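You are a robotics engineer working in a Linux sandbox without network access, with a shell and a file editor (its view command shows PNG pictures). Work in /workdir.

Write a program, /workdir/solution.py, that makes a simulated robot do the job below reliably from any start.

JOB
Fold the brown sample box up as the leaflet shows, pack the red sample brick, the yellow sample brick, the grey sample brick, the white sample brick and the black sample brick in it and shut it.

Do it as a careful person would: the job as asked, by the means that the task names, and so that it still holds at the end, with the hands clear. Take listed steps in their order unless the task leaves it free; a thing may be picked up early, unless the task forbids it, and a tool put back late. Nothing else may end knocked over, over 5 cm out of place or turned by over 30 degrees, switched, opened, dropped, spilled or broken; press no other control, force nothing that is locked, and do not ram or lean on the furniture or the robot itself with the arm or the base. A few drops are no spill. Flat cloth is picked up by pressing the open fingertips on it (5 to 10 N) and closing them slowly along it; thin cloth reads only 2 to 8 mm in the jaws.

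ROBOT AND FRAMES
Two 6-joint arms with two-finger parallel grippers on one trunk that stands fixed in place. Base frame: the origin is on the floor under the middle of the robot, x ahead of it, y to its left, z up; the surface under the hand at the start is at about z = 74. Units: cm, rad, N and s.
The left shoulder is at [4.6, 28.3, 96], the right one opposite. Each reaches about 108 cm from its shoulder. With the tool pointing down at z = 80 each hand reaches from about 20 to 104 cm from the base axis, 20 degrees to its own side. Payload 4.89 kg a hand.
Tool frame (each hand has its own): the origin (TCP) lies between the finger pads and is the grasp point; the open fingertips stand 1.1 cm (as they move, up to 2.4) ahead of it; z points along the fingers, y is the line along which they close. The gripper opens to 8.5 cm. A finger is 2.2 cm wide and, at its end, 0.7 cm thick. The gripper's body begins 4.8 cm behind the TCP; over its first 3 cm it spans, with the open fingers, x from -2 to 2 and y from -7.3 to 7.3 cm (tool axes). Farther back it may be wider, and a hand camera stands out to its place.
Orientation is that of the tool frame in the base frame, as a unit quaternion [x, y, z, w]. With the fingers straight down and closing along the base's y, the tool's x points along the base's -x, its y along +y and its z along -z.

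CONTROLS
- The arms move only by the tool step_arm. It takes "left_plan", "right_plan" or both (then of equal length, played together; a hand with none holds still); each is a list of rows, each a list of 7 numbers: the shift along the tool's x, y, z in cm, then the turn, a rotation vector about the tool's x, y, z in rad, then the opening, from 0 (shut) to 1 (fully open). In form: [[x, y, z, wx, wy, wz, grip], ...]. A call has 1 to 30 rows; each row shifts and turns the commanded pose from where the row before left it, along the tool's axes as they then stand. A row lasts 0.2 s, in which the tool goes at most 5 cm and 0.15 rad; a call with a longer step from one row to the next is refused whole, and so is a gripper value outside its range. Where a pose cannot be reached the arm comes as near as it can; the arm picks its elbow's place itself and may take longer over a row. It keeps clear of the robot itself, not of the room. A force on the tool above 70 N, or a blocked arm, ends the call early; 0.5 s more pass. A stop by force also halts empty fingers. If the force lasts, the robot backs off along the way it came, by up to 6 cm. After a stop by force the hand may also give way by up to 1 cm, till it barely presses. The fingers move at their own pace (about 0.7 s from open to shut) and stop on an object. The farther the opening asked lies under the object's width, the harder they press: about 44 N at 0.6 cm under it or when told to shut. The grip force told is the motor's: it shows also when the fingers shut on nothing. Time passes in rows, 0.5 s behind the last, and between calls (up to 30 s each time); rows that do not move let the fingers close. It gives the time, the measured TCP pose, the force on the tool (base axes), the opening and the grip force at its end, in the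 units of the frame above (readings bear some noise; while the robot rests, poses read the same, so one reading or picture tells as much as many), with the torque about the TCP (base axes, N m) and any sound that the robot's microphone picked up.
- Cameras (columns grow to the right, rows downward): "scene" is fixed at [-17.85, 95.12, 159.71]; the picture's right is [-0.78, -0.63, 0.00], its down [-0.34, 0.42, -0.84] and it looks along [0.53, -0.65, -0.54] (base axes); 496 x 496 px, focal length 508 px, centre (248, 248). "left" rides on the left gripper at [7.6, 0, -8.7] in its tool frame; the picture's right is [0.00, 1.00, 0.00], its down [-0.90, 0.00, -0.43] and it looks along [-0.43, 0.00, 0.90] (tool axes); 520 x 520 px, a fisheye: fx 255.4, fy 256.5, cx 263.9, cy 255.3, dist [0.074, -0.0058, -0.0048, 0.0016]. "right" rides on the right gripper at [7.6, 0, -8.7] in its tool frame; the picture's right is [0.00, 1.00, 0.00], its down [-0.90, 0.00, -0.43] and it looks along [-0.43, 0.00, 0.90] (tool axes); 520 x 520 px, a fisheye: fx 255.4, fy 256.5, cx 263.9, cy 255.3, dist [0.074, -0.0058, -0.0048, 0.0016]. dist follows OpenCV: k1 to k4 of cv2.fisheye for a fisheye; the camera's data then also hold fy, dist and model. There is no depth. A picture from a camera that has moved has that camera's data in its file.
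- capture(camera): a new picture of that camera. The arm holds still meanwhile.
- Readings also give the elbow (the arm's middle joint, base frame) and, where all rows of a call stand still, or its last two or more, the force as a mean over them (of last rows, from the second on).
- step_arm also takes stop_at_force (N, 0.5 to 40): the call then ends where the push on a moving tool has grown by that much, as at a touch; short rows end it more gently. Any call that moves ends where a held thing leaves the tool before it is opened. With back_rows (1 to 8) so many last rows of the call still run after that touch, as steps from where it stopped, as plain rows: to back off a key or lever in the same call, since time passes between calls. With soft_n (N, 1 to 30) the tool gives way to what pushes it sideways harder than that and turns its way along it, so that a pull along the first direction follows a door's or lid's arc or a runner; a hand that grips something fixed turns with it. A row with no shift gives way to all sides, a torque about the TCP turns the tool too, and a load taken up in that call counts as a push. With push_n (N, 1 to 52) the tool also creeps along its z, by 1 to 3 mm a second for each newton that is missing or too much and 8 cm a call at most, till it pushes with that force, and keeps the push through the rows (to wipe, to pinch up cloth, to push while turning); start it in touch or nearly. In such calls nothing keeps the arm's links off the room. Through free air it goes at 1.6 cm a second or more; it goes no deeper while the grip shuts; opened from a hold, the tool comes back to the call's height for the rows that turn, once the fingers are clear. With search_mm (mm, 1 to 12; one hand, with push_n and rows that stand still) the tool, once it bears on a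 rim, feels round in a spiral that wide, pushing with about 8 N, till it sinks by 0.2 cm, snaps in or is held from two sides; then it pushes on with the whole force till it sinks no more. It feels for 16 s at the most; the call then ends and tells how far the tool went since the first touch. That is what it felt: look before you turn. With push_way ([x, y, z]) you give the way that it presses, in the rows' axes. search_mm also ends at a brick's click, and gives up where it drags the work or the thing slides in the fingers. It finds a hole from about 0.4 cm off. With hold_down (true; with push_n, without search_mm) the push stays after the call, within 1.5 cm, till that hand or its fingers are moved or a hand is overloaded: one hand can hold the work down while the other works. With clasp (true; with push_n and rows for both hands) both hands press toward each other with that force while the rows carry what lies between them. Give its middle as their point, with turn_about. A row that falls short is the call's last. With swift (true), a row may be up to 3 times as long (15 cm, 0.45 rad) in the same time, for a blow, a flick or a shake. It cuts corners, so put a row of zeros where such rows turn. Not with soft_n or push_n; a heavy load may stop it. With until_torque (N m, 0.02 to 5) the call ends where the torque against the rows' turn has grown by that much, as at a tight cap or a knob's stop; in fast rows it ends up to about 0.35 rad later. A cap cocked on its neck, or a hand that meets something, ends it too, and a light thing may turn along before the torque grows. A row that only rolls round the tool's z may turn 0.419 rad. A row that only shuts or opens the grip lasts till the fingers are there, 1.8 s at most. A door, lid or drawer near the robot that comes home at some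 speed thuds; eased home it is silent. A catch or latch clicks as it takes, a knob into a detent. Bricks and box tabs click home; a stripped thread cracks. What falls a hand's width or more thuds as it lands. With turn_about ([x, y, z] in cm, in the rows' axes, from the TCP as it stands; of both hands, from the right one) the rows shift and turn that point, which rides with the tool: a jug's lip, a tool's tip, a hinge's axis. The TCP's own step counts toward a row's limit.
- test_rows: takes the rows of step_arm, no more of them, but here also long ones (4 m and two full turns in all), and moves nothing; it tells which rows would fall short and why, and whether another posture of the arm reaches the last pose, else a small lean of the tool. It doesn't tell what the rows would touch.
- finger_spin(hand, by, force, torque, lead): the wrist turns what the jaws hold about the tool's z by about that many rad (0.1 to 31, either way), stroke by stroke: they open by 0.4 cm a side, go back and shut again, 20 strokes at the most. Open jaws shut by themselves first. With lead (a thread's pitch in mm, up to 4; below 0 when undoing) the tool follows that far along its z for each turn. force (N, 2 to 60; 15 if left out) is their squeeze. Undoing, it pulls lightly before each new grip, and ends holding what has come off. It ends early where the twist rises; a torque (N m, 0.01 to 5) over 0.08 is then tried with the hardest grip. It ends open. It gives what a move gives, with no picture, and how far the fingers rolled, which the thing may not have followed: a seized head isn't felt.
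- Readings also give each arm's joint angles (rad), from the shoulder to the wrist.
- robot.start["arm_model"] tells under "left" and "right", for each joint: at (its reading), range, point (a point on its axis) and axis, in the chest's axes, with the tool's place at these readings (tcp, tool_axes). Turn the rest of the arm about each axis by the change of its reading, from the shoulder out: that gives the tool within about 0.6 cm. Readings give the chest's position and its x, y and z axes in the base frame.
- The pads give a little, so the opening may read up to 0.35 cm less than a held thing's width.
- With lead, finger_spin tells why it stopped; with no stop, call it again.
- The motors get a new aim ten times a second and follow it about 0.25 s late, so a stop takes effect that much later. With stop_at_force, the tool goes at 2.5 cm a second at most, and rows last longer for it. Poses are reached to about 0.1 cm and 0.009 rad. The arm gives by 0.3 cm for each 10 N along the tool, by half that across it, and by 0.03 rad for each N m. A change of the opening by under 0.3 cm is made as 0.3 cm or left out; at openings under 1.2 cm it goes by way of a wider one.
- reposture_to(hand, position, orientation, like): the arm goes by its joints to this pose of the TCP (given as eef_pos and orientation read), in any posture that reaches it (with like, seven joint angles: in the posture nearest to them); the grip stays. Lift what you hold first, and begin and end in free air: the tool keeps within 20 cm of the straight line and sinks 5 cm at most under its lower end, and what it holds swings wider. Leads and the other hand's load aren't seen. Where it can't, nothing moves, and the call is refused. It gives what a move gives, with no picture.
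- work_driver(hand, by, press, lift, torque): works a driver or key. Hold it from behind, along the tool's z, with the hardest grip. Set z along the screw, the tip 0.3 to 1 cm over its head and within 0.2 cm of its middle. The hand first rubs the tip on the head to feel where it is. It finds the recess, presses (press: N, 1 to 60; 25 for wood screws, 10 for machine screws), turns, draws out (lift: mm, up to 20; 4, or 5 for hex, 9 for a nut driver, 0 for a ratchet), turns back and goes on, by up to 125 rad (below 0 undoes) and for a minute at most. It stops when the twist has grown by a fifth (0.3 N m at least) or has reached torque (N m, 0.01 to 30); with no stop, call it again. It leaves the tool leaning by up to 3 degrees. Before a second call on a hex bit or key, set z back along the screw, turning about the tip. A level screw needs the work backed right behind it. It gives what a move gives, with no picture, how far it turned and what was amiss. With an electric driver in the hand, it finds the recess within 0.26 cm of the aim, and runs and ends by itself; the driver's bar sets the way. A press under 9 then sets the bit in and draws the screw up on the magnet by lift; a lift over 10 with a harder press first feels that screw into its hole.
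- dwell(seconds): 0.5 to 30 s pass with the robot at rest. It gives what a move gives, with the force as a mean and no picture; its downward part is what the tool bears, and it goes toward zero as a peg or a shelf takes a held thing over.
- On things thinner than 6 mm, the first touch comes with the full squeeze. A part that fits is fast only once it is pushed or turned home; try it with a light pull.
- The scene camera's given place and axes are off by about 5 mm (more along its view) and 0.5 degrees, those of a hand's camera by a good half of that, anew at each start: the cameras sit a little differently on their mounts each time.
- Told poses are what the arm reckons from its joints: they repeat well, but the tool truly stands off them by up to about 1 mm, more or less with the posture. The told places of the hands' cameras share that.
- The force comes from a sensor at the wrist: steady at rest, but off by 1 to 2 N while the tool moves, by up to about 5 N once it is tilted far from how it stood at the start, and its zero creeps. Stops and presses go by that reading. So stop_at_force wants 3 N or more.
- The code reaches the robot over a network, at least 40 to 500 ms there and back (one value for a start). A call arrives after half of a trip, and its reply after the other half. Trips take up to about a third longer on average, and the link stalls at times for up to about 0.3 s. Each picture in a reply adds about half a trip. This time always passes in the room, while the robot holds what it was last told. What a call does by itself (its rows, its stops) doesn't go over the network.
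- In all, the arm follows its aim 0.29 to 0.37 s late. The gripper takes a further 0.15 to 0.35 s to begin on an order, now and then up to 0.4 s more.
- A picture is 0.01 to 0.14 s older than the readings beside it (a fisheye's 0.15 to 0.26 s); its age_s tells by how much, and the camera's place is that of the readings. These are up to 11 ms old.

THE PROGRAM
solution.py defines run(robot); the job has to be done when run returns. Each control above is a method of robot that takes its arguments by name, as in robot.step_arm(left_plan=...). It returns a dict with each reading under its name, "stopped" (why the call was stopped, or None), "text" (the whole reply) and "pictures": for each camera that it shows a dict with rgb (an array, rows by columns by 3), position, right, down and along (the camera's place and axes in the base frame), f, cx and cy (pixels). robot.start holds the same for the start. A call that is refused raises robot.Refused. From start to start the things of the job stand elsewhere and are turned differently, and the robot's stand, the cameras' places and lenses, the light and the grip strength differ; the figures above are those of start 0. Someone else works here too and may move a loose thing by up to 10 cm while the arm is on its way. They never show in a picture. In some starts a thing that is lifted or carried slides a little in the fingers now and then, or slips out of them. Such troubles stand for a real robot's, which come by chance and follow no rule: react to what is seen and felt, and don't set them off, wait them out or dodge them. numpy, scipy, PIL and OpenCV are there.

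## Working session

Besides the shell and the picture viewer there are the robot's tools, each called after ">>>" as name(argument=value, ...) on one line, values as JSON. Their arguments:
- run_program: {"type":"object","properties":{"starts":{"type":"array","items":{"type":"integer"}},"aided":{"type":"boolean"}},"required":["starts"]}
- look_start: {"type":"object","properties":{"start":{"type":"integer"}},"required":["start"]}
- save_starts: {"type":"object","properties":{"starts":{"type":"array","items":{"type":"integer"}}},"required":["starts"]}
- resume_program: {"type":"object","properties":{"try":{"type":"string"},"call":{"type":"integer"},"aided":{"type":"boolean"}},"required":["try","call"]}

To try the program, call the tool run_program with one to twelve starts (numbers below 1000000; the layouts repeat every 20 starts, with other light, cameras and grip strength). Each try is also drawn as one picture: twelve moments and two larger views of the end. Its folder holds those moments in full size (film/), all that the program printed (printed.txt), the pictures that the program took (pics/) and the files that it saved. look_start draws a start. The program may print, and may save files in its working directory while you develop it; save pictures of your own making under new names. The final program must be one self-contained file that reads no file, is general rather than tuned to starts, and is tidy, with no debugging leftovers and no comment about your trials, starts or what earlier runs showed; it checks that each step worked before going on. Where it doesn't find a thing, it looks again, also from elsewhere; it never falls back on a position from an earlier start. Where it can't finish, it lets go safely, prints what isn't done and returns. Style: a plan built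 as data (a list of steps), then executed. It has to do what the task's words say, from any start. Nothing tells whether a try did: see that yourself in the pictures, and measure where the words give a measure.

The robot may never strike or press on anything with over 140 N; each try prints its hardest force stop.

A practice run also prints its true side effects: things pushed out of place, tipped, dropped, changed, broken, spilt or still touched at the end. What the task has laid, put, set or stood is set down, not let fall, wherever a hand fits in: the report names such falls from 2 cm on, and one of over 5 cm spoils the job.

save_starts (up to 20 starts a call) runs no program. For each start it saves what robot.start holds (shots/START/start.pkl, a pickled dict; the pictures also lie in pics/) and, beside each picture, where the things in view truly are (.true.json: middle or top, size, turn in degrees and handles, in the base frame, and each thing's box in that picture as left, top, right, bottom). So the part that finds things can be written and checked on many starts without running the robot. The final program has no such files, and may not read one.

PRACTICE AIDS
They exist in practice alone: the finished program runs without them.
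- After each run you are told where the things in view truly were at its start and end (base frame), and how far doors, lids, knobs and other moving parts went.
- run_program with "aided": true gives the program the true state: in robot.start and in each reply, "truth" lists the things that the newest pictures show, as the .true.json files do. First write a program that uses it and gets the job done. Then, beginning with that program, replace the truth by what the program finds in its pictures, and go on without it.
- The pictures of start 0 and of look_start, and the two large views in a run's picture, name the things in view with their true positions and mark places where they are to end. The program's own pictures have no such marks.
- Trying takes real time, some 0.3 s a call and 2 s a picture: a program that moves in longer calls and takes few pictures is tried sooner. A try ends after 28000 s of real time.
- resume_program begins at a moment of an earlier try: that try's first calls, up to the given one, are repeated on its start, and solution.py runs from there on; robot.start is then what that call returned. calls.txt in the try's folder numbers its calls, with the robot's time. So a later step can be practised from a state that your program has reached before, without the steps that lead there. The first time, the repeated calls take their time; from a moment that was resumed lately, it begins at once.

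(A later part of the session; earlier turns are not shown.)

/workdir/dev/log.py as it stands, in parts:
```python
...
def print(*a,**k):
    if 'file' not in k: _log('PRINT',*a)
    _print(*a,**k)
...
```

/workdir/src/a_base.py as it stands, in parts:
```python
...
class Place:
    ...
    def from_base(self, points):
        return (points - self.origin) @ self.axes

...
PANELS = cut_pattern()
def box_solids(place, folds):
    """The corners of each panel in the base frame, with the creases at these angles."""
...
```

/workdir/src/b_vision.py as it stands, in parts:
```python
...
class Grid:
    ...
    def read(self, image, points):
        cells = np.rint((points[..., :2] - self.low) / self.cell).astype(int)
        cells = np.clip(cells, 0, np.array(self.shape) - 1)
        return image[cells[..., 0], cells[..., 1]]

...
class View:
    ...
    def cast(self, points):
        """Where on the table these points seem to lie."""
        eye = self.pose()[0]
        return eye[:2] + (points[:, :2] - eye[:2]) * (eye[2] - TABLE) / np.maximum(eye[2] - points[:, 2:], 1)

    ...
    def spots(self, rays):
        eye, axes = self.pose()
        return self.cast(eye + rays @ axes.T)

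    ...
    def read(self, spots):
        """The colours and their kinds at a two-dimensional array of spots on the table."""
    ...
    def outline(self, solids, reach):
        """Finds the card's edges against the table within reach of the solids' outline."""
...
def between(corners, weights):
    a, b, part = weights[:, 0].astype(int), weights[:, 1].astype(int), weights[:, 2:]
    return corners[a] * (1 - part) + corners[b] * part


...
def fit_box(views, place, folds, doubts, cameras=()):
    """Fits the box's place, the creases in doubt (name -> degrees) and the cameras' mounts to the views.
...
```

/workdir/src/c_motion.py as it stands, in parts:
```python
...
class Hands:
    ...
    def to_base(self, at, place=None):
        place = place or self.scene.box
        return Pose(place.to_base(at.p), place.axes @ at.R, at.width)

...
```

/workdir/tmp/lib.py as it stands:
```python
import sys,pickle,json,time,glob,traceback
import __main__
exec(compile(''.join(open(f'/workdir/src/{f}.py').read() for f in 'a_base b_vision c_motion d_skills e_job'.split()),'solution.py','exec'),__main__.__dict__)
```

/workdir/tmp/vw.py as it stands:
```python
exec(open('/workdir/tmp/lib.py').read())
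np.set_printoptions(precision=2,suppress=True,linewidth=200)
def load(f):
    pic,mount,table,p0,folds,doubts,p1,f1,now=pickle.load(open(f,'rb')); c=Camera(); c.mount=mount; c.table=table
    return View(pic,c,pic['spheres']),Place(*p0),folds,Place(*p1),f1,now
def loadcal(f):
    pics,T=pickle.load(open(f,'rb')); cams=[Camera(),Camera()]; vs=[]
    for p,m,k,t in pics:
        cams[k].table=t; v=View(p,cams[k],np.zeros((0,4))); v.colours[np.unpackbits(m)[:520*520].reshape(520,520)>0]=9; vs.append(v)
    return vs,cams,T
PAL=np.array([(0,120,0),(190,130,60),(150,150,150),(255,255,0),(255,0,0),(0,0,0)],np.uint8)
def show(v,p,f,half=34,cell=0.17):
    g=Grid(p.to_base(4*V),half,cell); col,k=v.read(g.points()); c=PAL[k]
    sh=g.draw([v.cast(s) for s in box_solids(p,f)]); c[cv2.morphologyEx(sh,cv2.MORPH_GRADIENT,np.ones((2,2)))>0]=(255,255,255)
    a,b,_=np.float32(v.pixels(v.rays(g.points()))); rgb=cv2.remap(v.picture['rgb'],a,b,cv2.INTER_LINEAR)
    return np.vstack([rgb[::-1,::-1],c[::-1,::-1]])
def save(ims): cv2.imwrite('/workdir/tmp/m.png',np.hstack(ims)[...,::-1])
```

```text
truly, at the end (base frame, cm): brown sample box middle [47.4, -11.5, 74.1], turned -148.0 degrees; red sample brick middle [47.7, -11.8, 75.2], turned 123.0 degrees; brown sample box inside top [47.5, -11.6, 74.3], turned -148.0 degrees; yellow sample brick middle [45.0, -13.6, 75.2], turned 122.0 degrees; grey sample brick middle [42.3, -15.1, 75.2], turned 122.0 degrees; white sample brick middle [50.3, -10.1, 75.2], turned 122.0 degrees; black sample brick middle [53.1, -8.2, 75.2], turned -57.0 degrees; brown sample box right back ear middle [45.1, -21.2, 76.5], turned to 89.4 degrees (shut 90.0, open 0.0); brown sample box right lid wing middle [39.7, -16.6, 77.2], turned to 89.3 degrees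 (shut 90.0, open 0.0); brown sample box back wall middle [51.3, -17.8, 76.5], turned to 87.6 degrees (shut 90.0, open 0.0); brown sample box right side middle [39.1, -16.6, 76.5], turned to 89.1 degrees (shut 90.0, open 0.0); brown sample box lid middle [47.7, -12.0, 78.9], turned to 91.5 degrees (shut 90.0, open 0.0); leaflet middle [79.0, 38.5, 87.3], turned -94.0 degrees; brown sample box left back ear middle [57.1, -13.8, 76.5], turned to 89.5 degrees (shut 90.0, open 0.0)
truly, parts that move: brown sample box right back ear turns from 90 (shut) to 0 (open) degrees: 0 at the start, -17 to 158.9 on the way, 89.4 at the end; brown sample box right side turns from 90 (shut) to 0 (open) degrees: 0 at the start, 0 to 142.2 on the way, 89.1 at the end; brown sample box right lid wing turns from 90 (shut) to 0 (open) degrees: 0 at the start, -0.9 to 151.7 on the way, 89.3 at the end; brown sample box back wall turns from 90 (shut) to 0 (open) degrees: -0 at the start, -1.3 to 90.7 on the way, 87.6 at the end; brown sample box lid turns from 90 (shut) to 0 (open) degrees: 0 at the start, -2 to 91.5 on the way, 91.5 at the end; brown sample box right front ear turns from 90 (shut) to 0 (open) degrees: -0 at the start, -17 to 160.3 on the way, 89.6 at the end; brown sample box front wall turns from 90 (shut) to 0 (open) degrees: -0 at the start, -0 to 90.5 on the way, 89.4 at the end; brown sample box lid flap turns from 90 (shut) to 0 (open) degrees: 0 at the start, 0 to 113.8 on the way, 88 at the end
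Could not fold one side wall up: the fingers missed the yellow brick.
DROP red brick u=9.6 slot=0.7 moving=True (array([11.25,  0.09,  0.9 ]), -2, 0)
Could not pack the red brick: the red brick slipped out.
DROP yellow brick u=10.3 slot=3.9 moving=False (array([15.58,  0.32,  0.9 ]), 0, 180)
Could not pack the yellow brick: the yellow brick slipped out.
DROP grey brick u=10.9 slot=7.1 moving=True (array([13.28,  0.24,  0.9 ]), 2, 0)
Could not pack the grey brick: the grey brick slipped out.
DROP white brick u=-10.0 slot=-3.9 moving=False (array([-14.13,  -0.31,   0.9 ]), 9, 180)
Could not pack the white brick: the white brick slipped out.
DROP black brick u=-9.8 slot=-7.1 moving=True (array([-13.43,   0.46,   0.9 ]), 4, 0)
Could not pack the black brick: the black brick slipped out.
The box is folded, packed and shut.
746 calls, 1476 s, real 2611 s; Bw=88 Fw=89 Iw=92 LBe=90 LFe=90 Lw=91 Ls=90 Lid=92 Fl=88 RBe=89 RFe=90 Rw=89 Rs=89 Wt=87

start 19: the program ran to its end; ended at 1350 s after 752 calls; force stops 0; side effects: mini red was dropped, not set down; red sample brick was let fall 6 cm into its place; picture: runs/047_start19/film.png
truly, at the start (base frame, cm): brown sample box middle [41.9, 8.5, 74.1], turned -97.0 degrees; red sample brick middle [41.3, -16.4, 74.9], turned 51.0 degrees; brown sample box inside top [42.1, 8.5, 74.3], turned -97.0 degrees; yellow sample brick middle [31.1, -7.9, 74.9], turned 10.0 degrees; grey sample brick middle [60.9, -10.2, 74.9], turned 144.0 degrees; white sample brick middle [47.8, 36.8, 74.9], turned -130.0 degrees; black sample brick middle [57.7, 34.6, 74.9], turned -99.0 degrees; leaflet middle [78.7, 46.8, 87.3], turned -78.0 degrees; brown sample box right lid wing middle [59.7, -4.8, 74.1],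 turned to 0.0 degrees (shut 90.0, open 0.0); brown sample box right back ear middle [50.0, -4.6, 74.1], turned to 0.0 degrees (shut 90.0, open 0.0); brown sample box lid middle [60.8, 6.1, 74.1], turned to -0.0 degrees (shut 90.0, open 0.0); brown sample box right side middle [40.4, -3.4, 74.1], turned to 0.0 degrees (shut 90.0, open 0.0); brown sample box lid flap middle [69.5, 5.0, 74.1], turned to 0.0 degrees (shut 90.0, open 0.0); brown sample box back wall middle [51.6, 7.3, 74.1], turned to -0.0 degrees (shut 90.0, open 0.0); brown sample box left lid wing middle [62.5, 16.9, 74.1], turned to 0.0 degrees (shut 90.0, open 0.0); brown sample box left back ear middle [53.1, 19.2, 74.1], turned to 0.0 degrees (shut 90.0, open 0.0)
truly, at the end (base frame, cm): brown sample box middle [47.4, -11.2, 74.1], turned -147.0 degrees; red sample brick middle [47.5, -11.6, 75.2], turned 124.0 degrees; brown sample box inside top [47.5, -11.3, 74.3], turned -147.0 degrees; yellow sample brick middle [44.7, -13.3, 75.2], turned 124.0 degrees; grey sample brick middle [42.3, -15.1, 75.2], turned -56.0 degrees; white sample brick middle [50.0, -10.0, 75.8], turned -57.0 degrees; black sample brick middle [52.9, -8.1, 75.2], turned 123.0 degrees; brown sample box right back ear middle [45.3, -21.0, 76.5], turned to 89.5 degrees (shut 90.0, open 0.0); brown sample box right lid wing middle [39.8, -16.5, 77.3], turned to 89.4 degrees (shut 90.0, open 0.0); brown sample box back wall middle [51.5, -17.5, 76.5], turned to 87.2 degrees (shut 90.0, open 0.0); brown sample box right side middle [39.2, -16.5, 76.5], turned to 89.1 degrees (shut 90.0, open 0.0); brown sample box lid middle [47.8, -11.8, 79.1], turned to 90.9 degrees (shut 90.0, open 0.0); brown sample box left back ear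 middle [57.1, -13.4, 76.5], turned to 89.5 degrees (shut 90.0, open 0.0); leaflet middle [78.7, 46.8, 87.3], turned -78.0 degrees
truly, parts that move: brown sample box right lid wing turns from 90 (shut) to 0 (open) degrees: 0 at the start, -0.9 to 151.6 on the way, 89.4 at the end; brown sample box right back ear turns from 90 (shut) to 0 (open) degrees: 0 at the start, -13.2 to 159.3 on the way, 89.5 at the end; brown sample box lid turns from 90 (shut) to 0 (open) degrees: -0 at the start, -2.1 to 90.9 on the way, 90.9 at the end; brown sample box right side turns from 90 (shut) to 0 (open) degrees: 0 at the start, 0 to 140.8 on the way, 89.1 at the end; brown sample box lid flap turns from 90 (shut) to 0 (open) degrees: 0 at the start, 0 to 114.5 on the way, 88.3 at the end; brown sample box back wall turns from 90 (shut) to 0 (open) degrees: -0 at the start, -1.2 to 90.7 on the way, 87.2 at the end; brown sample box left lid wing turns from 90 (shut) to 0 (open) degrees: 0 at the start, 0 to 152.4 on the way, 89.9 at the end; brown sample box left back ear turns from 90 (shut) to 0 (open) degrees: 0 at the start, -19 to 161.3 on the way, 89.5 at the end
Could not fold one side wall up: the red brick slipped out.
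DROP red brick u=1.0 slot=0.7 moving=False (array([1.  , 0.38, 1.2 ]), -1, 0)
Could not pack the red brick: the red brick slipped out.
DROP yellow brick u=8.2 slot=3.9 moving=True (array([11.26,  0.23,  0.9 ]), -1, 0)
Could not pack the yellow brick: the yellow brick slipped out.
DROP grey brick u=10.9 slot=7.1 moving=True (array([11.58,  0.37,  0.9 ]), 3, 0)
Could not pack the grey brick: the grey brick slipped out.
DROP white brick u=-8.8 slot=-3.9 moving=False (array([-7.72,  0.29,  1.8 ]), 1, 90)
Could not pack the white brick: the white brick slipped out.
DROP black brick u=-8.3 slot=-7.1 moving=True (array([-13.37,  -0.77,   0.9 ]), 4, 180)
Could not pack the black brick: the black brick slipped out.
The box is folded, packed and shut.
752 calls, 1350 s, real 2358 s; Bw=87 Fw=89 Iw=91 LBe=90 LFe=90 Lw=90 Ls=90 Lid=91 Fl=88 RBe=90 RFe=90 Rw=89 Rs=89 Wt=88
```

```bash
cd /workdir; grep -h "move_brick:" runs/047*/log.txt | grep "stop_at_force=5" | sed 's/.*move_brick:\([0-9]*\) *[lr]:\[\(.*\)\] F.*r1 stop_at_force=5 *\(stopped\)*.*/\1 \3 \2/' | awk '{printf "%s %s %.1f\n",$1,($2=="stopped"?"S":"-"),$NF}' | sort | uniq -c; awk '/===== shut the lid/,0' runs/047_start16/log.txt | cut -c1-240 | grep -v "hover\|reach\|park" | head -40; grep -B5 -A6 "landed on" runs/047_start8/log.txt | cut -c1-200
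```

```text
      6 1165 - 1.0
     24 1165 - 1.1
      4 1165 - 1.2
      2 1165 - 1.9
      6 1165 - 2.0
      1 1165 S 2.9
      1 1170 - 0.2
     16 1170 - 0.3
      7 1170 S 0.4
     10 1170 S 0.5
      5 1170 S 0.7
     27 1170 S 0.8
      3 1170 S 0.9
      7 1170 S 1.0
      1 1170 S 1.2
      3 1170 S 1.3
      7 1170 S 1.6
      1 1170 S 1.7
      1 1170 S 2.8
[707 1299s] ===== shut the lid
[711 1306s] shut_lid>release>let_go:930  l:[ 0.01 -7.25  0.02] F[-2. -3.  9.] w3.40 r3 
[712 1308s] release>let_go>rise:757  l:[ 0.05 -7.16  8.79] F[-1. -1. -1.] w3.15 r3 
[716 1313s] capture right 77 see>look>capture:1357
[716 1313s]   FIT (50.26,-10.99,-147.2) moved([ 0.1 -0. ],-0.1) err([-0.08 -0.05],0.2,t0) agree 106 Bw=34 Fl=62 Fw=89 Iw=95 LBe=93 LFe=93 Ls=93 Lw=91 RBe=93 RFe=93 Rs=91 Rw=89 Wt=84 | TRUE Bw=35 Fw=89 Iw=94 LBe=93 Lw=90 Ls=90 RBe=94 Rs=89 W
[716 1313s]   MISFIT 0.0
[723 1326s] shut_lid>shut_lid:1261  l:[-0.01 -7.94  3.02] F[ 2.  1. -1.] w0.00 r1 
[726 1336s] shut_lid>shut_lid:1264  r:[0.04 9.48 7.15] F[-2.  8.  3.] w6.48 r20 
[727 1338s] shut_lid>shut_lid:1266  r:[0.04 5.38 7.02] F[-2.  7.  4.] w6.63 r5 
[728 1339s] shut_lid>shut_lid:1268  r:[0.08 5.14 5.71] F[-0.  6.  4.] w6.52 r3 
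[729 1344s] shut_lid>shut_lid:1269  l:[-0.02 -5.79  6.5 ] F[ 2. -3.  1.] w0.00 r17 
[730 1345s] shut_lid>shut_lid>move_both:688  l:[-0.02 -5.86  5.99] F[ 2. -2.  0.] w0.00 r2 r:[0.02 4.95 5.44] F[-1.  6. -0.] w6.55 r2 
[731 1346s] shut_lid>shut_lid>move_both:688  l:[-0.03 -6.11  5.82] F[ 2. -2. -2.] w0.00 r2 r:[0.05 4.83 5.29] F[1. 6. 7.] w6.59 r2 
[732 1347s] shut_lid>shut_lid:1273  l:[-0.   -9.97  6.54] F[ 2.  1. -1.] w0.00 r3 
[733 1349s] shut_lid>shut_lid:1274  r:[0.05 4.6  4.68] F[0. 3. 4.] w6.52 r4 
[734 1352s] shut_lid>shut_lid>wait:709  seconds=3 
[735 1355s] shut_lid>shut_lid:1276  r:[ 0.1   5.2  12.67] F[-0.  1.  1.] w6.48 r9 
[739 1365s] check_shut>wait:709  seconds=3 
[743 1371s] capture right 78 see>look>capture:1357
[743 1371s]   FIT (50.42,-10.92,-147.2) moved([-0.17  0.03],-0.0) err([ 0.   -0.03],0.2,t0) agree 152 Bw=90 Fl=89 Fw=89 Iw=95 LBe=93 LFe=93 Ls=93 Lw=93 Lid=67 RBe=93 RFe=93 Rs=89 Rw=89 Wt=84 | TRUE Bw=87 Fw=89 Iw=94 Lid=89 Fl=89 RBe=89 Rw=8
[743 1371s]   MISFIT 132.6
[743 1371s]   FIT (50.42,-10.92,-147.2) moved([-0.17  0.03],-0.0) err([ 0.   -0.03],0.2,t0) agree 152 Bw=90 Fl=89 Fw=89 Iw=95 LBe=93 LFe=93 Ls=93 Lw=93 Lid=67 RBe=93 RFe=93 Rs=89 Rw=89 Wt=84 | TRUE Bw=87 Fw=89 Iw=94 Lid=89 Fl=89 RBe=89 Rw=8
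[743 1371s]   MISFIT 132.6
[747 1376s] capture right 79 see>look>capture:1357
[747 1376s]   FIT (50.34,-10.87,-147.2) moved([-0.13 -0.05],-0.0) err([-0.03  0.05],0.2,t0) agree 119 Bw=87 Fl=88 Fw=89 Iw=95 LBe=93 LFe=93 Ls=93 Lw=93 Lid=58 RBe=93 RFe=93 Rs=92 Rw=89 Wt=84 | TRUE Bw=87 Fw=89 Iw=94 Lid=89 Fl=89 RBe=89 Rw=8
[747 1376s]   MISFIT 141.9
[747 1376s]   FIT (50.34,-10.87,-147.2) moved([-0.13 -0.05],-0.0) err([-0.03  0.05],0.2,t0) agree 119 Bw=87 Fl=88 Fw=89 Iw=95 LBe=93 LFe=93 Ls=93 Lw=93 Lid=58 RBe=93 RFe=93 Rs=92 Rw=89 Wt=84 | TRUE Bw=87 Fw=89 Iw=94 Lid=89 Fl=89 RBe=89 Rw=8
[747 1376s]   MISFIT 141.9
[747 1376s] PRINT Could not shut the lid: the box does not look as it should.
[753 1387s] capture right 80 see>look>capture:1357
[753 1387s]   FIT (50.27,-10.97,-147.1) moved([-0.02 -0.  ],0.1) err([-0.14  0.01],0.1,t0) agree 168 Bw=89 Fl=88 Fw=89 Iw=95 LBe=93 LFe=93 Ls=92 Lw=92 Lid=87 RBe=93 RFe=93 Rs=91 Rw=89 Wt=84 | TRUE Bw=87 Fw=89 Iw=94 LBe=89 Lw=90 Ls=90 Lid=89
[753 1387s]   MISFIT 0.0
[759 1400s] shut_lid>shut_lid:1261  l:[-0.03 -7.93  3.04] F[ 2.  1. -1.] w0.00 r1 
[762 1408s] shut_lid>shut_lid:1264  r:[-0.05  9.44  7.11] F[-1.  6.  3.] w6.48 r13 
[763 1410s] shut_lid>shut_lid:1266  r:[-0.13  5.29  6.9 ] F[-1.  6.  2.] w6.52 r5 
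[764 1411s] shut_lid>shut_lid:1268  r:[-0.12  5.11  5.59] F[-1.  5.  2.] w6.48 r3 
[765 1415s] shut_lid>shut_lid:1269  l:[-0.03 -5.58  6.58] F[ 2.  1. -1.] w0.00 r17 
[766 1416s] shut_lid>shut_lid>move_both:688  l:[-0.04 -5.78  5.98] F[2. 1. 1.] w0.00 r2 r:[-0.06  4.88  5.34] F[-1.  5.  2.] w6.48 r2 
[767 1418s] shut_lid>shut_lid>move_both:688  l:[ 0.01 -5.99  5.96] F[ 2.  1. -1.] w0.00 r2 r:[-0.12  4.78  5.05] F[-0.  3.  2.] w6.48 r2 
[768 1419s] shut_lid>shut_lid:1273  l:[-0.08 -9.91  6.52] F[ 2.  1. -1.] w0.00 r3 
[388 782s] capture right 42 find_brick>look>capture:1357
[388 782s]   BRICKS red(53.1,-19.8,2,h1.9)err([-0.12  0.43],-1) grey(60.9,-28.8,32,h1.9)err([0.06 0.18],-0)
[389 784s] pack>move_brick>reach:769  r:[16.81  1.63  9.9 ] F[ 0. -0. -1.] w8.53 r2 
[390 786s] pack>move_brick>reach:771  r:[16.89  1.72  3.62] F[-0. -1. -1.] w8.53 r2 
[391 788s] pack>move_brick:1150  r:[16.89  1.84  1.8 ] F[ 1. -1.  0.] w8.53 r1 stop_at_force=8 stopped in row 1 (right hand): the force on the tool changed by as much as was asked; the commanded pose 
[391 788s] PRINT Could not pack the red brick: the fingers landed on something at the red brick.
[392 790s] park>reach>rise:757  r:[16.89  1.88 23.98] F[-0. -0. -1.] w8.53 r5 
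[393 794s] free>park>reach:769  r:[36.77 -7.79 34.06] F[-1. -0. -1.] w8.53 r17 
[394 795s] free>park>reach:771  r:[36.84 -7.81 34.05] F[-1.  0. -1.] w8.53 r1 
[395 800s] look>hover>reach:769  r:[ 7.47  3.5  20.33] F[-0. -1. -1.] w8.53 r18 
[396 801s] look>hover>reach:771  r:[ 7.67  3.53 20.22] F[-1. -1. -1.] w8.53 r1 
[397 802s] see>look>hover:892  r:[ 7.67  3.53 20.21] F[-1. -0. -1.] w8.53 r2 
```

```bash
cd /workdir; grep -A16 "landed on" runs/047_start8/log.txt | grep BRICKS | cut -c1-200;  grep -A16 "landed on" runs/046_start14/log.txt | grep BRICKS | cut -c1-200; grep -n "move_brick:1165.*stopped" runs/047*/log.txt | cut -c1-150; cat > tmp/t.py <<'E'
exec(open('/workdir/tmp/vw.py').read())
ims=[]
for f in sorted(glob.glob('runs/047_start16/fit_*.pkl'))[-4:]:
    v,p0,folds,p1,f1,now=load(f); ims.append(show(v,p1,f1,24,0.12)); print(f,v.camera.table, v.read(v.cast(p1.to_base(np.array([(u,w,5) for u in (-6,0,6) for w in (-4,4)])))[None])[0])
save(ims)
E
python3 tmp/t.py
```

```text
[398 802s]   BRICKS red(59.9,-21.6,-180,h3.0)err([-0.12  0.39],1) grey(61.0,-28.5,31,h1.9)err([-0.16 -0.07],1)
[402 807s]   BRICKS yellow(79.9,-26.6,68,h1.9)err([ 0.29 -0.18],1) red(60.0,-22.4,179,h1.9)err([ 0.06 -0.44],2) grey(61.0,-28.8,32,h1.9)err([-0.    0.27],-0)
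[355 690s]   BRICKS grey(56.1,-55.2,0,h1.9)err([-0.09 -0.14],1) red(40.9,-48.7,150,h1.9)err([0.12 0.25],-1)
[359 693s]   BRICKS grey(56.0,-55.1,179,h1.9)err([-0.03  0.19],2) red(40.8,-48.6,150,h1.9)err([-0.03  0.28],-1)
runs/047_start9/log.txt:536:[434 778s] pack>move_brick:1165  r:[3.92 0.35 2.86] F[0. 1. 1.] w6.35 r1 stop_at_force=5 stopped in row 1 (right hand): th
runs/047_start16/fit_743.pkl [-0.12 -0.26  4.68] [[[ 0.37 -0.16  0.32]
  [ 0.37 -0.15  0.39]
  [ 0.37 -0.17  0.27]
  [ 0.48 -0.14  0.28]
  [ 0.4  -0.16  0.05]
  [ 0.37 -0.16  0.34]]]
runs/047_start16/fit_747.pkl [-0.12 -0.26  4.68] [[[ 0.37 -0.16  0.3 ]
  [ 0.37 -0.16  0.39]
  [ 0.37 -0.16  0.35]
  [ 0.57 -0.16  0.17]
  [ 0.37 -0.15  0.38]
  [ 0.37 -0.15  0.39]]]
runs/047_start16/fit_753.pkl [-0.12 -0.26  4.68] [[[ 0.41 -0.21 -0.26]
  [ 0.4  -0.18  0.06]
  [ 0.39 -0.2   0.05]
  [ 0.5  -0.15  0.02]
  [ 0.38 -0.17  0.21]
  [ 0.37 -0.17  0.2 ]]]
runs/047_start16/fit_779.pkl [-0.12 -0.26  4.68] [[[ 0.37 -0.18  0.23]
  [ 0.37 -0.16  0.3 ]
  [ 0.38 -0.17  0.2 ]
  [ 0.48 -0.14  0.2 ]
  [ 0.4  -0.18 -0.05]
  [ 0.36 -0.16  0.26]]]
```

View /workdir/tmp/m.png

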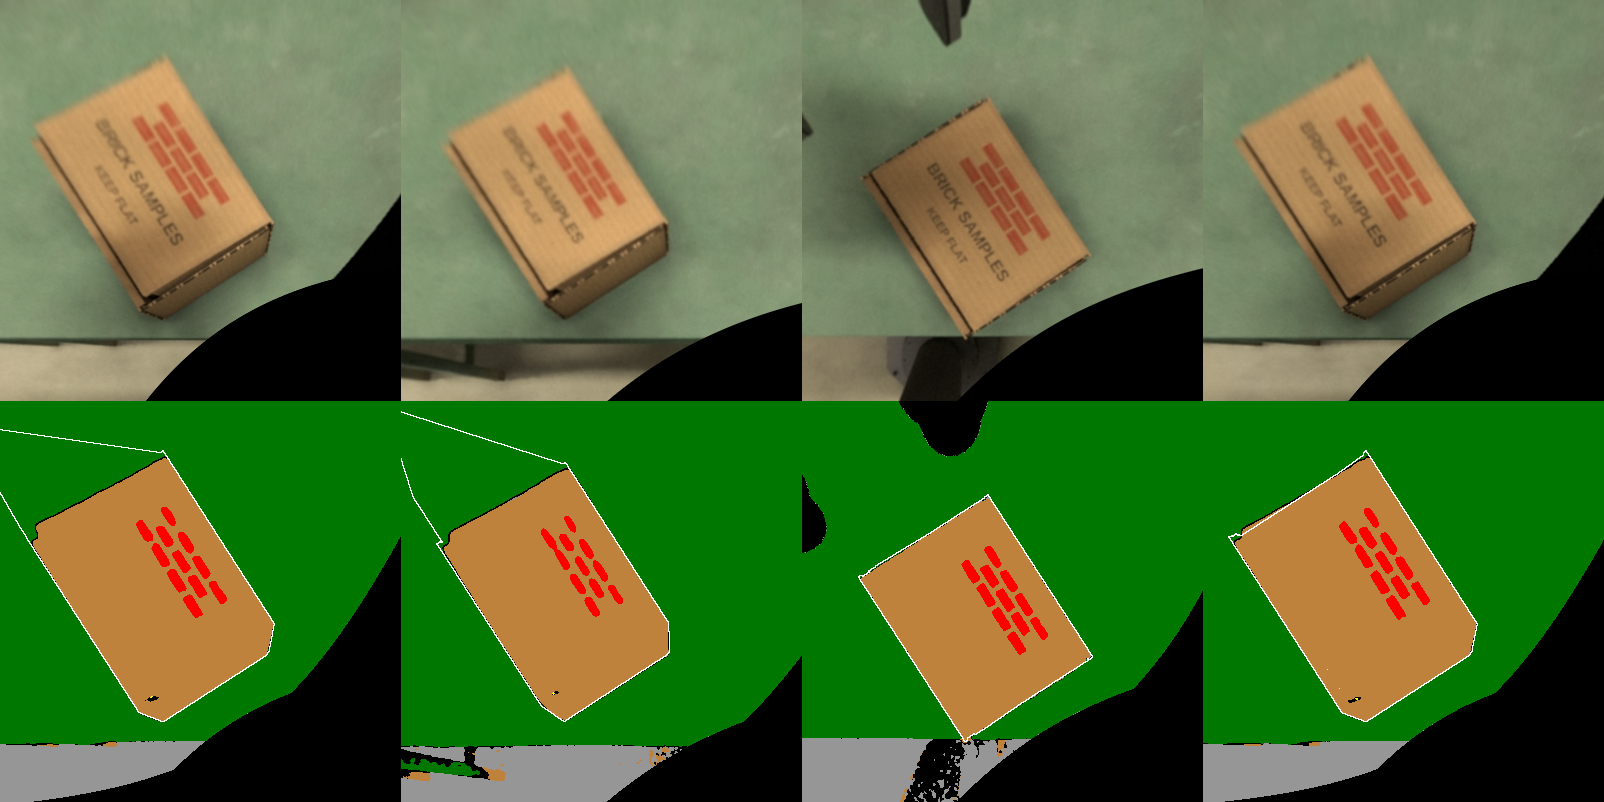

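```bash
cd /workdir; cat > tmp/t.py <<'E'
exec(open('/workdir/tmp/vw.py').read())
import __main__ as M
ols=M.least_squares
def ls(f,x,**k):
    r=ols(f,x,**k); print('   ',len(f(x)),r.x.round(1)); return r
M.least_squares=ls
for f in ['runs/047_start16/fit_743.pkl','runs/047_start16/fit_747.pkl','runs/047_start16/fit_779.pkl']:
    v,p0,folds,p1,f1,now=load(f); doubts=pickle.load(open(f,'rb'))[5]; print(f,doubts,{k:round(folds[k]) for k in doubts})
    fit_box([v],p0,folds,doubts)
    S=box_solids(p0,folds); w,n,r=v.outline(S,1.6); names=np.repeat(list(PANELS),[len(s) for s in S]); C=np.vstack(S)
    g=((v.spots(r)-between(v.cast(C),w))*n).sum(1)
    for key in sorted(set(map(tuple,w[:,:2].astype(int)))):
        m=(w[:,0]==key[0])&(w[:,1]==key[1]); print('     ',names[key[0]],p0.from_base(C[key[0]]).round(1),p0.from_base(C[key[1]]).round(1),m.sum(),g[m][[0,-1]])
E
python3 tmp/t.py; grep -h "FIT" runs/04[67]*/log.txt | grep "Lid=[6-9][0-9] .*TRUE" | sed 's/.*agree \([0-9]*\).* Lid=\([0-9]*\) .*TRUE\(.*\)/\1 \2 \3/' | awk '{t="";for(i=3;i<=NF;i++) if($i~/^Lid/) t=$i; print $1,$2,t}' | tr '\n' ';'
```

```text
runs/047_start16/fit_743.pkl {'right side': 4, 'left side': 4, 'back wall': 4, 'left wing': 4, 'right wing': 4, 'flap': 4, 'lid': 10} {'right side': 91, 'left side': 93, 'back wall': 87, 'left wing': 93, 'right wing': 89, 'flap': 88, 'lid': 92}
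    268 [  50.4  -10.9 -147.2   92.6   92.6   89.7   92.7   88.8   88.    70.1]
    274 [  50.4  -10.9 -147.2   92.3   92.6   89.7   92.7   88.8   87.6   68.4]
    306 [  50.4  -10.9 -147.2   90.3   92.6   89.7   92.7   88.8   88.2   67.6]
    313 [  50.4  -10.9 -147.2   89.1   92.6   89.7   92.7   88.8   88.6   67.2]
      floor [ 9.7 -7.4  0. ] [9.7 7.4 0. ] 29 [-0.12 -0.16]
      front wall [ 9.8 -7.6  4.9] [ 9.8 -7.5  0.1] 5 [-0.15 -0.16]
      front wall [-9.8 -7.6  4.9] [ 9.8 -7.6  4.9] 48 [-0.09 -0.19]
      wall top [-9.4 -7.5  5. ] [ 9.4 -7.5  5. ] 47 [0.01 0.07]
      back wall [9.6 7.5 0.1] [9.7 7.8 4.9] 6 [-0.32 -0.42]
      back wall [9.7 7.8 4.9] [-9.6  7.8  4.9] 47 [-0.55 -0.2 ]
      lid [9.2 7.7 5. ] [-9.2  7.7  5. ] 46 [-0.13 -0.12]
      right side [ 9.8 -7.2  0.1] [9.8 7.2 0.1] 28 [-0.2 -0.2]
      right side [9.8 7.2 0.1] [9.7 7.2 4.7] 1 [-0.16 -0.16]
      right back ear [9.6 7.3 0.4] [9.6 7.3 4.6] 1 [-0.13 -0.13]
runs/047_start16/fit_747.pkl {'right side': 4, 'left side': 4, 'back wall': 4, 'left wing': 4, 'right wing': 4, 'flap': 4, 'lid': 10} {'right side': 91, 'left side': 93, 'back wall': 87, 'left wing': 93, 'right wing': 89, 'flap': 88, 'lid': 92}
    250 [  50.3  -10.9 -147.2   91.3   92.6   87.5   92.7   88.8   88.    67.7]
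    250 [  50.3  -10.9 -147.2   91.4   92.6   87.4   92.7   88.8   88.    66.3]
    250 [  50.3  -10.9 -147.2   91.6   92.6   87.5   92.7   88.8   88.    62.2]
    250 [  50.3  -10.9 -147.2   91.7   92.6   87.5   92.7   88.8   88.    57.7]
      floor [ 9.7 -7.4  0. ] [9.7 7.4 0. ] 29 [-0.13 -0.15]
      front wall [ 9.8 -7.6  4.9] [ 9.8 -7.5  0.1] 6 [-0.17 -0.19]
      front wall [-9.8 -7.6  4.9] [ 9.8 -7.6  4.9] 43 [-0.03 -0.02]
      wall top [-9.4 -7.5  5. ] [ 9.4 -7.5  5. ] 43 [0.08 0.1 ]
      back wall [9.6 7.5 0.1] [9.7 7.8 4.9] 6 [-0.29 -0.36]
      back wall [9.7 7.8 4.9] [-9.6  7.8  4.9] 43 [-0.22 -0.11]
      lid [9.2 7.7 5. ] [-9.2  7.7  5. ] 42 [-0.03 -0.01]
      right side [ 9.8 -7.2  0.1] [9.8 7.2 0.1] 28 [-0.17 -0.17]
runs/047_start16/fit_779.pkl {'right side': 4, 'left side': 4, 'back wall': 4, 'left wing': 4, 'right wing': 4, 'flap': 4, 'lid': 10} {'right side': 91, 'left side': 92, 'back wall': 87, 'left wing': 93, 'right wing': 89, 'flap': 88, 'lid': 92}
    274 [  50.4  -10.9 -147.3   92.3   93.5   89.5   92.3   88.8   88.    92.1]
    273 [  50.4  -10.9 -147.3   92.6   93.5   89.5   92.3   88.8   88.    92.5]
    276 [  50.4  -10.9 -147.3   92.6   93.4   89.5   92.4   88.8   88.    91.9]
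    274 [  50.4  -10.9 -147.3   91.7   93.4   89.5   92.4   88.8   88.    92.4]
      floor [ 9.6 -7.4  0. ] [9.7 7.4 0. ] 29 [-0.11 -0.15]
      front wall [ 9.8 -7.6  4.9] [ 9.8 -7.5  0.1] 5 [-0.09 -0.1 ]
      front wall [-9.8 -7.6  4.9] [ 9.8 -7.6  4.9] 48 [-0.02 -0.07]
      wall top [-9.4 -7.5  5. ] [ 9.4 -7.5  5. ] 47 [0.1  0.14]
      back wall [9.7 7.5 0.1] [9.6 7.8 4.9] 6 [-0.36 -0.48]
      back wall [9.6 7.8 4.9] [-9.7  7.8  4.9] 48 [-0.53 -0.18]
      lid [-9.2  7.7  5. ] [-9.2 -6.   5.2] 2 [-0.07 -0.09]
      lid [9.2 7.7 5. ] [-9.2  7.7  5. ] 46 [-0.27 -0.15]
      left side [-9.6  7.2  4.7] [-9.6 -7.2  4.7] 3 [-0.02  0.01]
      left wing [-9.3  7.1  4.9] [-9.3 -5.3  5.1] 2 [0.01 0.  ]
      right side [ 9.8 -7.2  0.1] [9.8 7.2 0.1] 28 [-0.19 -0.21]
156 91 Lid=91;134 91 Lid=90;168 91 Lid=91;142 92 Lid=91;172 91 Lid=92;136 91 Lid=91;140 78 Lid=79;160 78 Lid=79;144 92 Lid=91;146 92 Lid=92;152 67 Lid=89;152 67 Lid=89;168 87 Lid=89;132 92 Lid=91;179 90 Lid=92;163 91 Lid=91;164 91 Lid=91;166 92 Lid=92;150 93 Lid=91;145 91 Lid=91;
```

```bash
cd /workdir && cat build.sh && wc -l src/* && cat src/a_base.py
```

```text
#!/bin/bash
# usage: build.sh [extra files appended for practice]
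cd /workdir; cat src/a_base.py src/b_vision.py src/c_motion.py src/d_skills.py src/e_job.py "$@" > solution.py; python3 -m py_compile solution.py && wc -l solution.py
  163 src/a_base.py
  301 src/b_vision.py
  404 src/c_motion.py
  410 src/d_skills.py
  512 src/e_job.py
 1790 total
"""Fold the sample box up, pack the five sample bricks in it and shut it.

Lengths are in cm, angles in degrees. The box has a frame of its own: the origin lies on the table
under the middle of its floor, U points to its right side wall and V to its lid. PLAN, at the end of
this file, lists the steps; run() executes them and checks each one.
"""
import contextlib
import copy
import itertools
import re
from collections import namedtuple

import cv2
import numpy as np
from scipy.optimize import least_squares
from scipy.spatial import cKDTree
from scipy.spatial.distance import cdist
from scipy.spatial.transform import Rotation

TABLE = 74.0
CARD = 0.25
U, V, Z = np.eye(3)
HANDS = ('left', 'right')
OTHER = {'left': 'right', 'right': 'left'}
SIDE = {-1: 'left', 1: 'right'}


class Trouble(Exception):
    """Something is not as the step needs it."""


# ---------------------------------------------------------------------------------- geometry

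def vec(*values):
    return np.array(values, float)


def unit(v):
    return v / np.linalg.norm(v)


def cross(a, b):
    return vec(a[1] * b[2] - a[2] * b[1], a[2] * b[0] - a[0] * b[2], a[0] * b[1] - a[1] * b[0])


def sin(degrees):
    return np.sin(np.radians(degrees))


def cos(degrees):
    return np.cos(np.radians(degrees))


def wrap(degrees):
    return (degrees + 180) % 360 - 180


def turn(axis, degrees):
    """The rotation matrix about a unit axis."""
    k = np.array([[0, -axis[2], axis[1]], [axis[2], 0, -axis[0]], [-axis[1], axis[0], 0]])
    return np.eye(3) + sin(degrees) * k + (1 - cos(degrees)) * k @ k


def frame(z, y):
    """The tool's axes with the fingers pointing along z and closing along y."""
    return np.column_stack([cross(y, z), y, z])


class Place:
    """A frame that lies on the table."""

    def __init__(self, x, y, yaw):
        self.x, self.y, self.yaw = float(x), float(y), float(wrap(yaw))
        self.origin, self.axes = vec(x, y, TABLE), turn(Z, yaw)

    def to_base(self, points):
        return self.origin + points @ self.axes.T

    def from_base(self, points):
        return (points - self.origin) @ self.axes

    def distance(self, other):
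        return np.hypot(self.x - other.x, self.y - other.y)

    def near(self, other, cm, degrees):
        return self.distance(other) < cm and abs(wrap(self.yaw - other.yaw)) < degrees


ROOM = Place(0, 0, 0)


# ------------------------------------------------------------------------ the box and the bricks

def cut_pattern():
    """The blank's panels: name -> (parent, a point on the crease, outward direction, corners)."""
    def strip(v0, half0, v1, half1):
        return [(-half0, v0), (half0, v0), (half1, v1), (-half1, v1)]

    panels = {
        'floor': (None, (0, 0), U, strip(-7.4, 9.65, 7.4, 9.65)),
        'front wall': ('floor', (0, -7.4), -V, strip(-7.4, 9.78, -12.15, 9.78)),
        'wall top': ('front wall', (0, -12.15), -V, strip(-12.15, 9.35, -12.8, 9.35)),
        'inner wall': ('wall top', (0, -12.8), -V, strip(-12.8, 9.35, -17.33, 9.1)),
        'back wall': ('floor', (0, 7.4), V, strip(7.4, 9.65, 12.15, 9.65)),
        'lid': ('back wall', (0, 12.15), V, strip(12.15, 9.22, 25.85, 9.22)),
        'flap': ('lid', (0, 25.85), V, strip(25.85, 8.65, 29.6, 7.5)),
    }
    halves = {
        'side': ('floor', (9.65, 0), (1, 0), [(9.65, -7.2), (14.25, -7.2), (14.25, 7.2), (9.65, 7.2)]),
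        'front ear': ('{} side', (0, -7.2), (0, -1),
                      [(9.95, -7.2), (14.1, -7.2), (14.1, -11.05), (13.1, -13.05), (9.95, -13.05)]),
        'back ear': ('{} side', (0, 7.2), (0, 1),
                     [(9.95, 7.2), (14.1, 7.2), (14.1, 10.5), (13.1, 12.5), (9.95, 12.5)]),
        'tab': ('inner wall', (0, -17.33), (0, -1), [(3.6, -17.33), (7.1, -17.33), (7.1, -17.67), (3.6, -17.67)]),
        'wing': ('lid', (9.22, 0), (1, 0),
                 [(9.22, 12.7), (9.95, 12.85), (10.8, 13.45), (11.7, 14.7), (13, 17), (13, 23.65), (9.22, 25.1)]),
    }
    for side, name in SIDE.items():
        for part, (parent, (u, v), (du, dv), corners) in halves.items():
            panels[f'{name} {part}'] = (parent.format(name), (side * u, v), vec(side * du, dv, 0),
                                        [(side * a, b) for a, b in corners])
    return {name: (parent, vec(*crease, CARD / 2), cross(outward, Z),
                   np.array([(u, v, z) for z in (0, CARD) for u, v in corners]))
            for name, (parent, crease, outward, corners) in panels.items()}


PANELS = cut_pattern()


def box_solids(place, folds):
    """The corners of each panel in the base frame, with the creases at these angles."""
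    frames, solids = {None: (place.axes, place.origin)}, []
    for name, (parent, crease, axis, corners) in PANELS.items():
        axes, origin = frames[parent]
        if folds.get(name):
            folded = axes @ turn(axis, folds[name])
            axes, origin = folded, origin + (axes - folded) @ crease
        frames[name] = axes, origin
        solids.append(origin + corners @ axes.T)
    return solids


def surface(solids, density=1):
    """Points spread over convex solids, for telling how near the hands come."""
    points = [np.zeros((0, 3))]
    for corners in solids:
        rim = np.linspace(corners, np.roll(corners, 1, axis=0), 9 * density).reshape(-1, 3)
        points.append(np.linspace(rim, corners.mean(0), 3 * density, endpoint=False).reshape(-1, 3))
    return np.vstack(points)


BRICKS = ('red', 'yellow', 'grey', 'white', 'black')
BRICK_LENGTH = 6.4
BRICK_SECTIONS = ((3.0, 1.9), (1.9, 3.0))


class Brick(namedtuple('Brick', 'place width height')):
    """A brick that lies on a face or on a long side; its length runs along its place's U."""

    def corners(self):
        signs = np.array([(u, v, z) for z in (0, 1) for u, v in ((-1, -1), (1, -1), (1, 1), (-1, 1))])
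        return self.place.to_base(signs * (BRICK_LENGTH / 2, self.width / 2, self.height))
```

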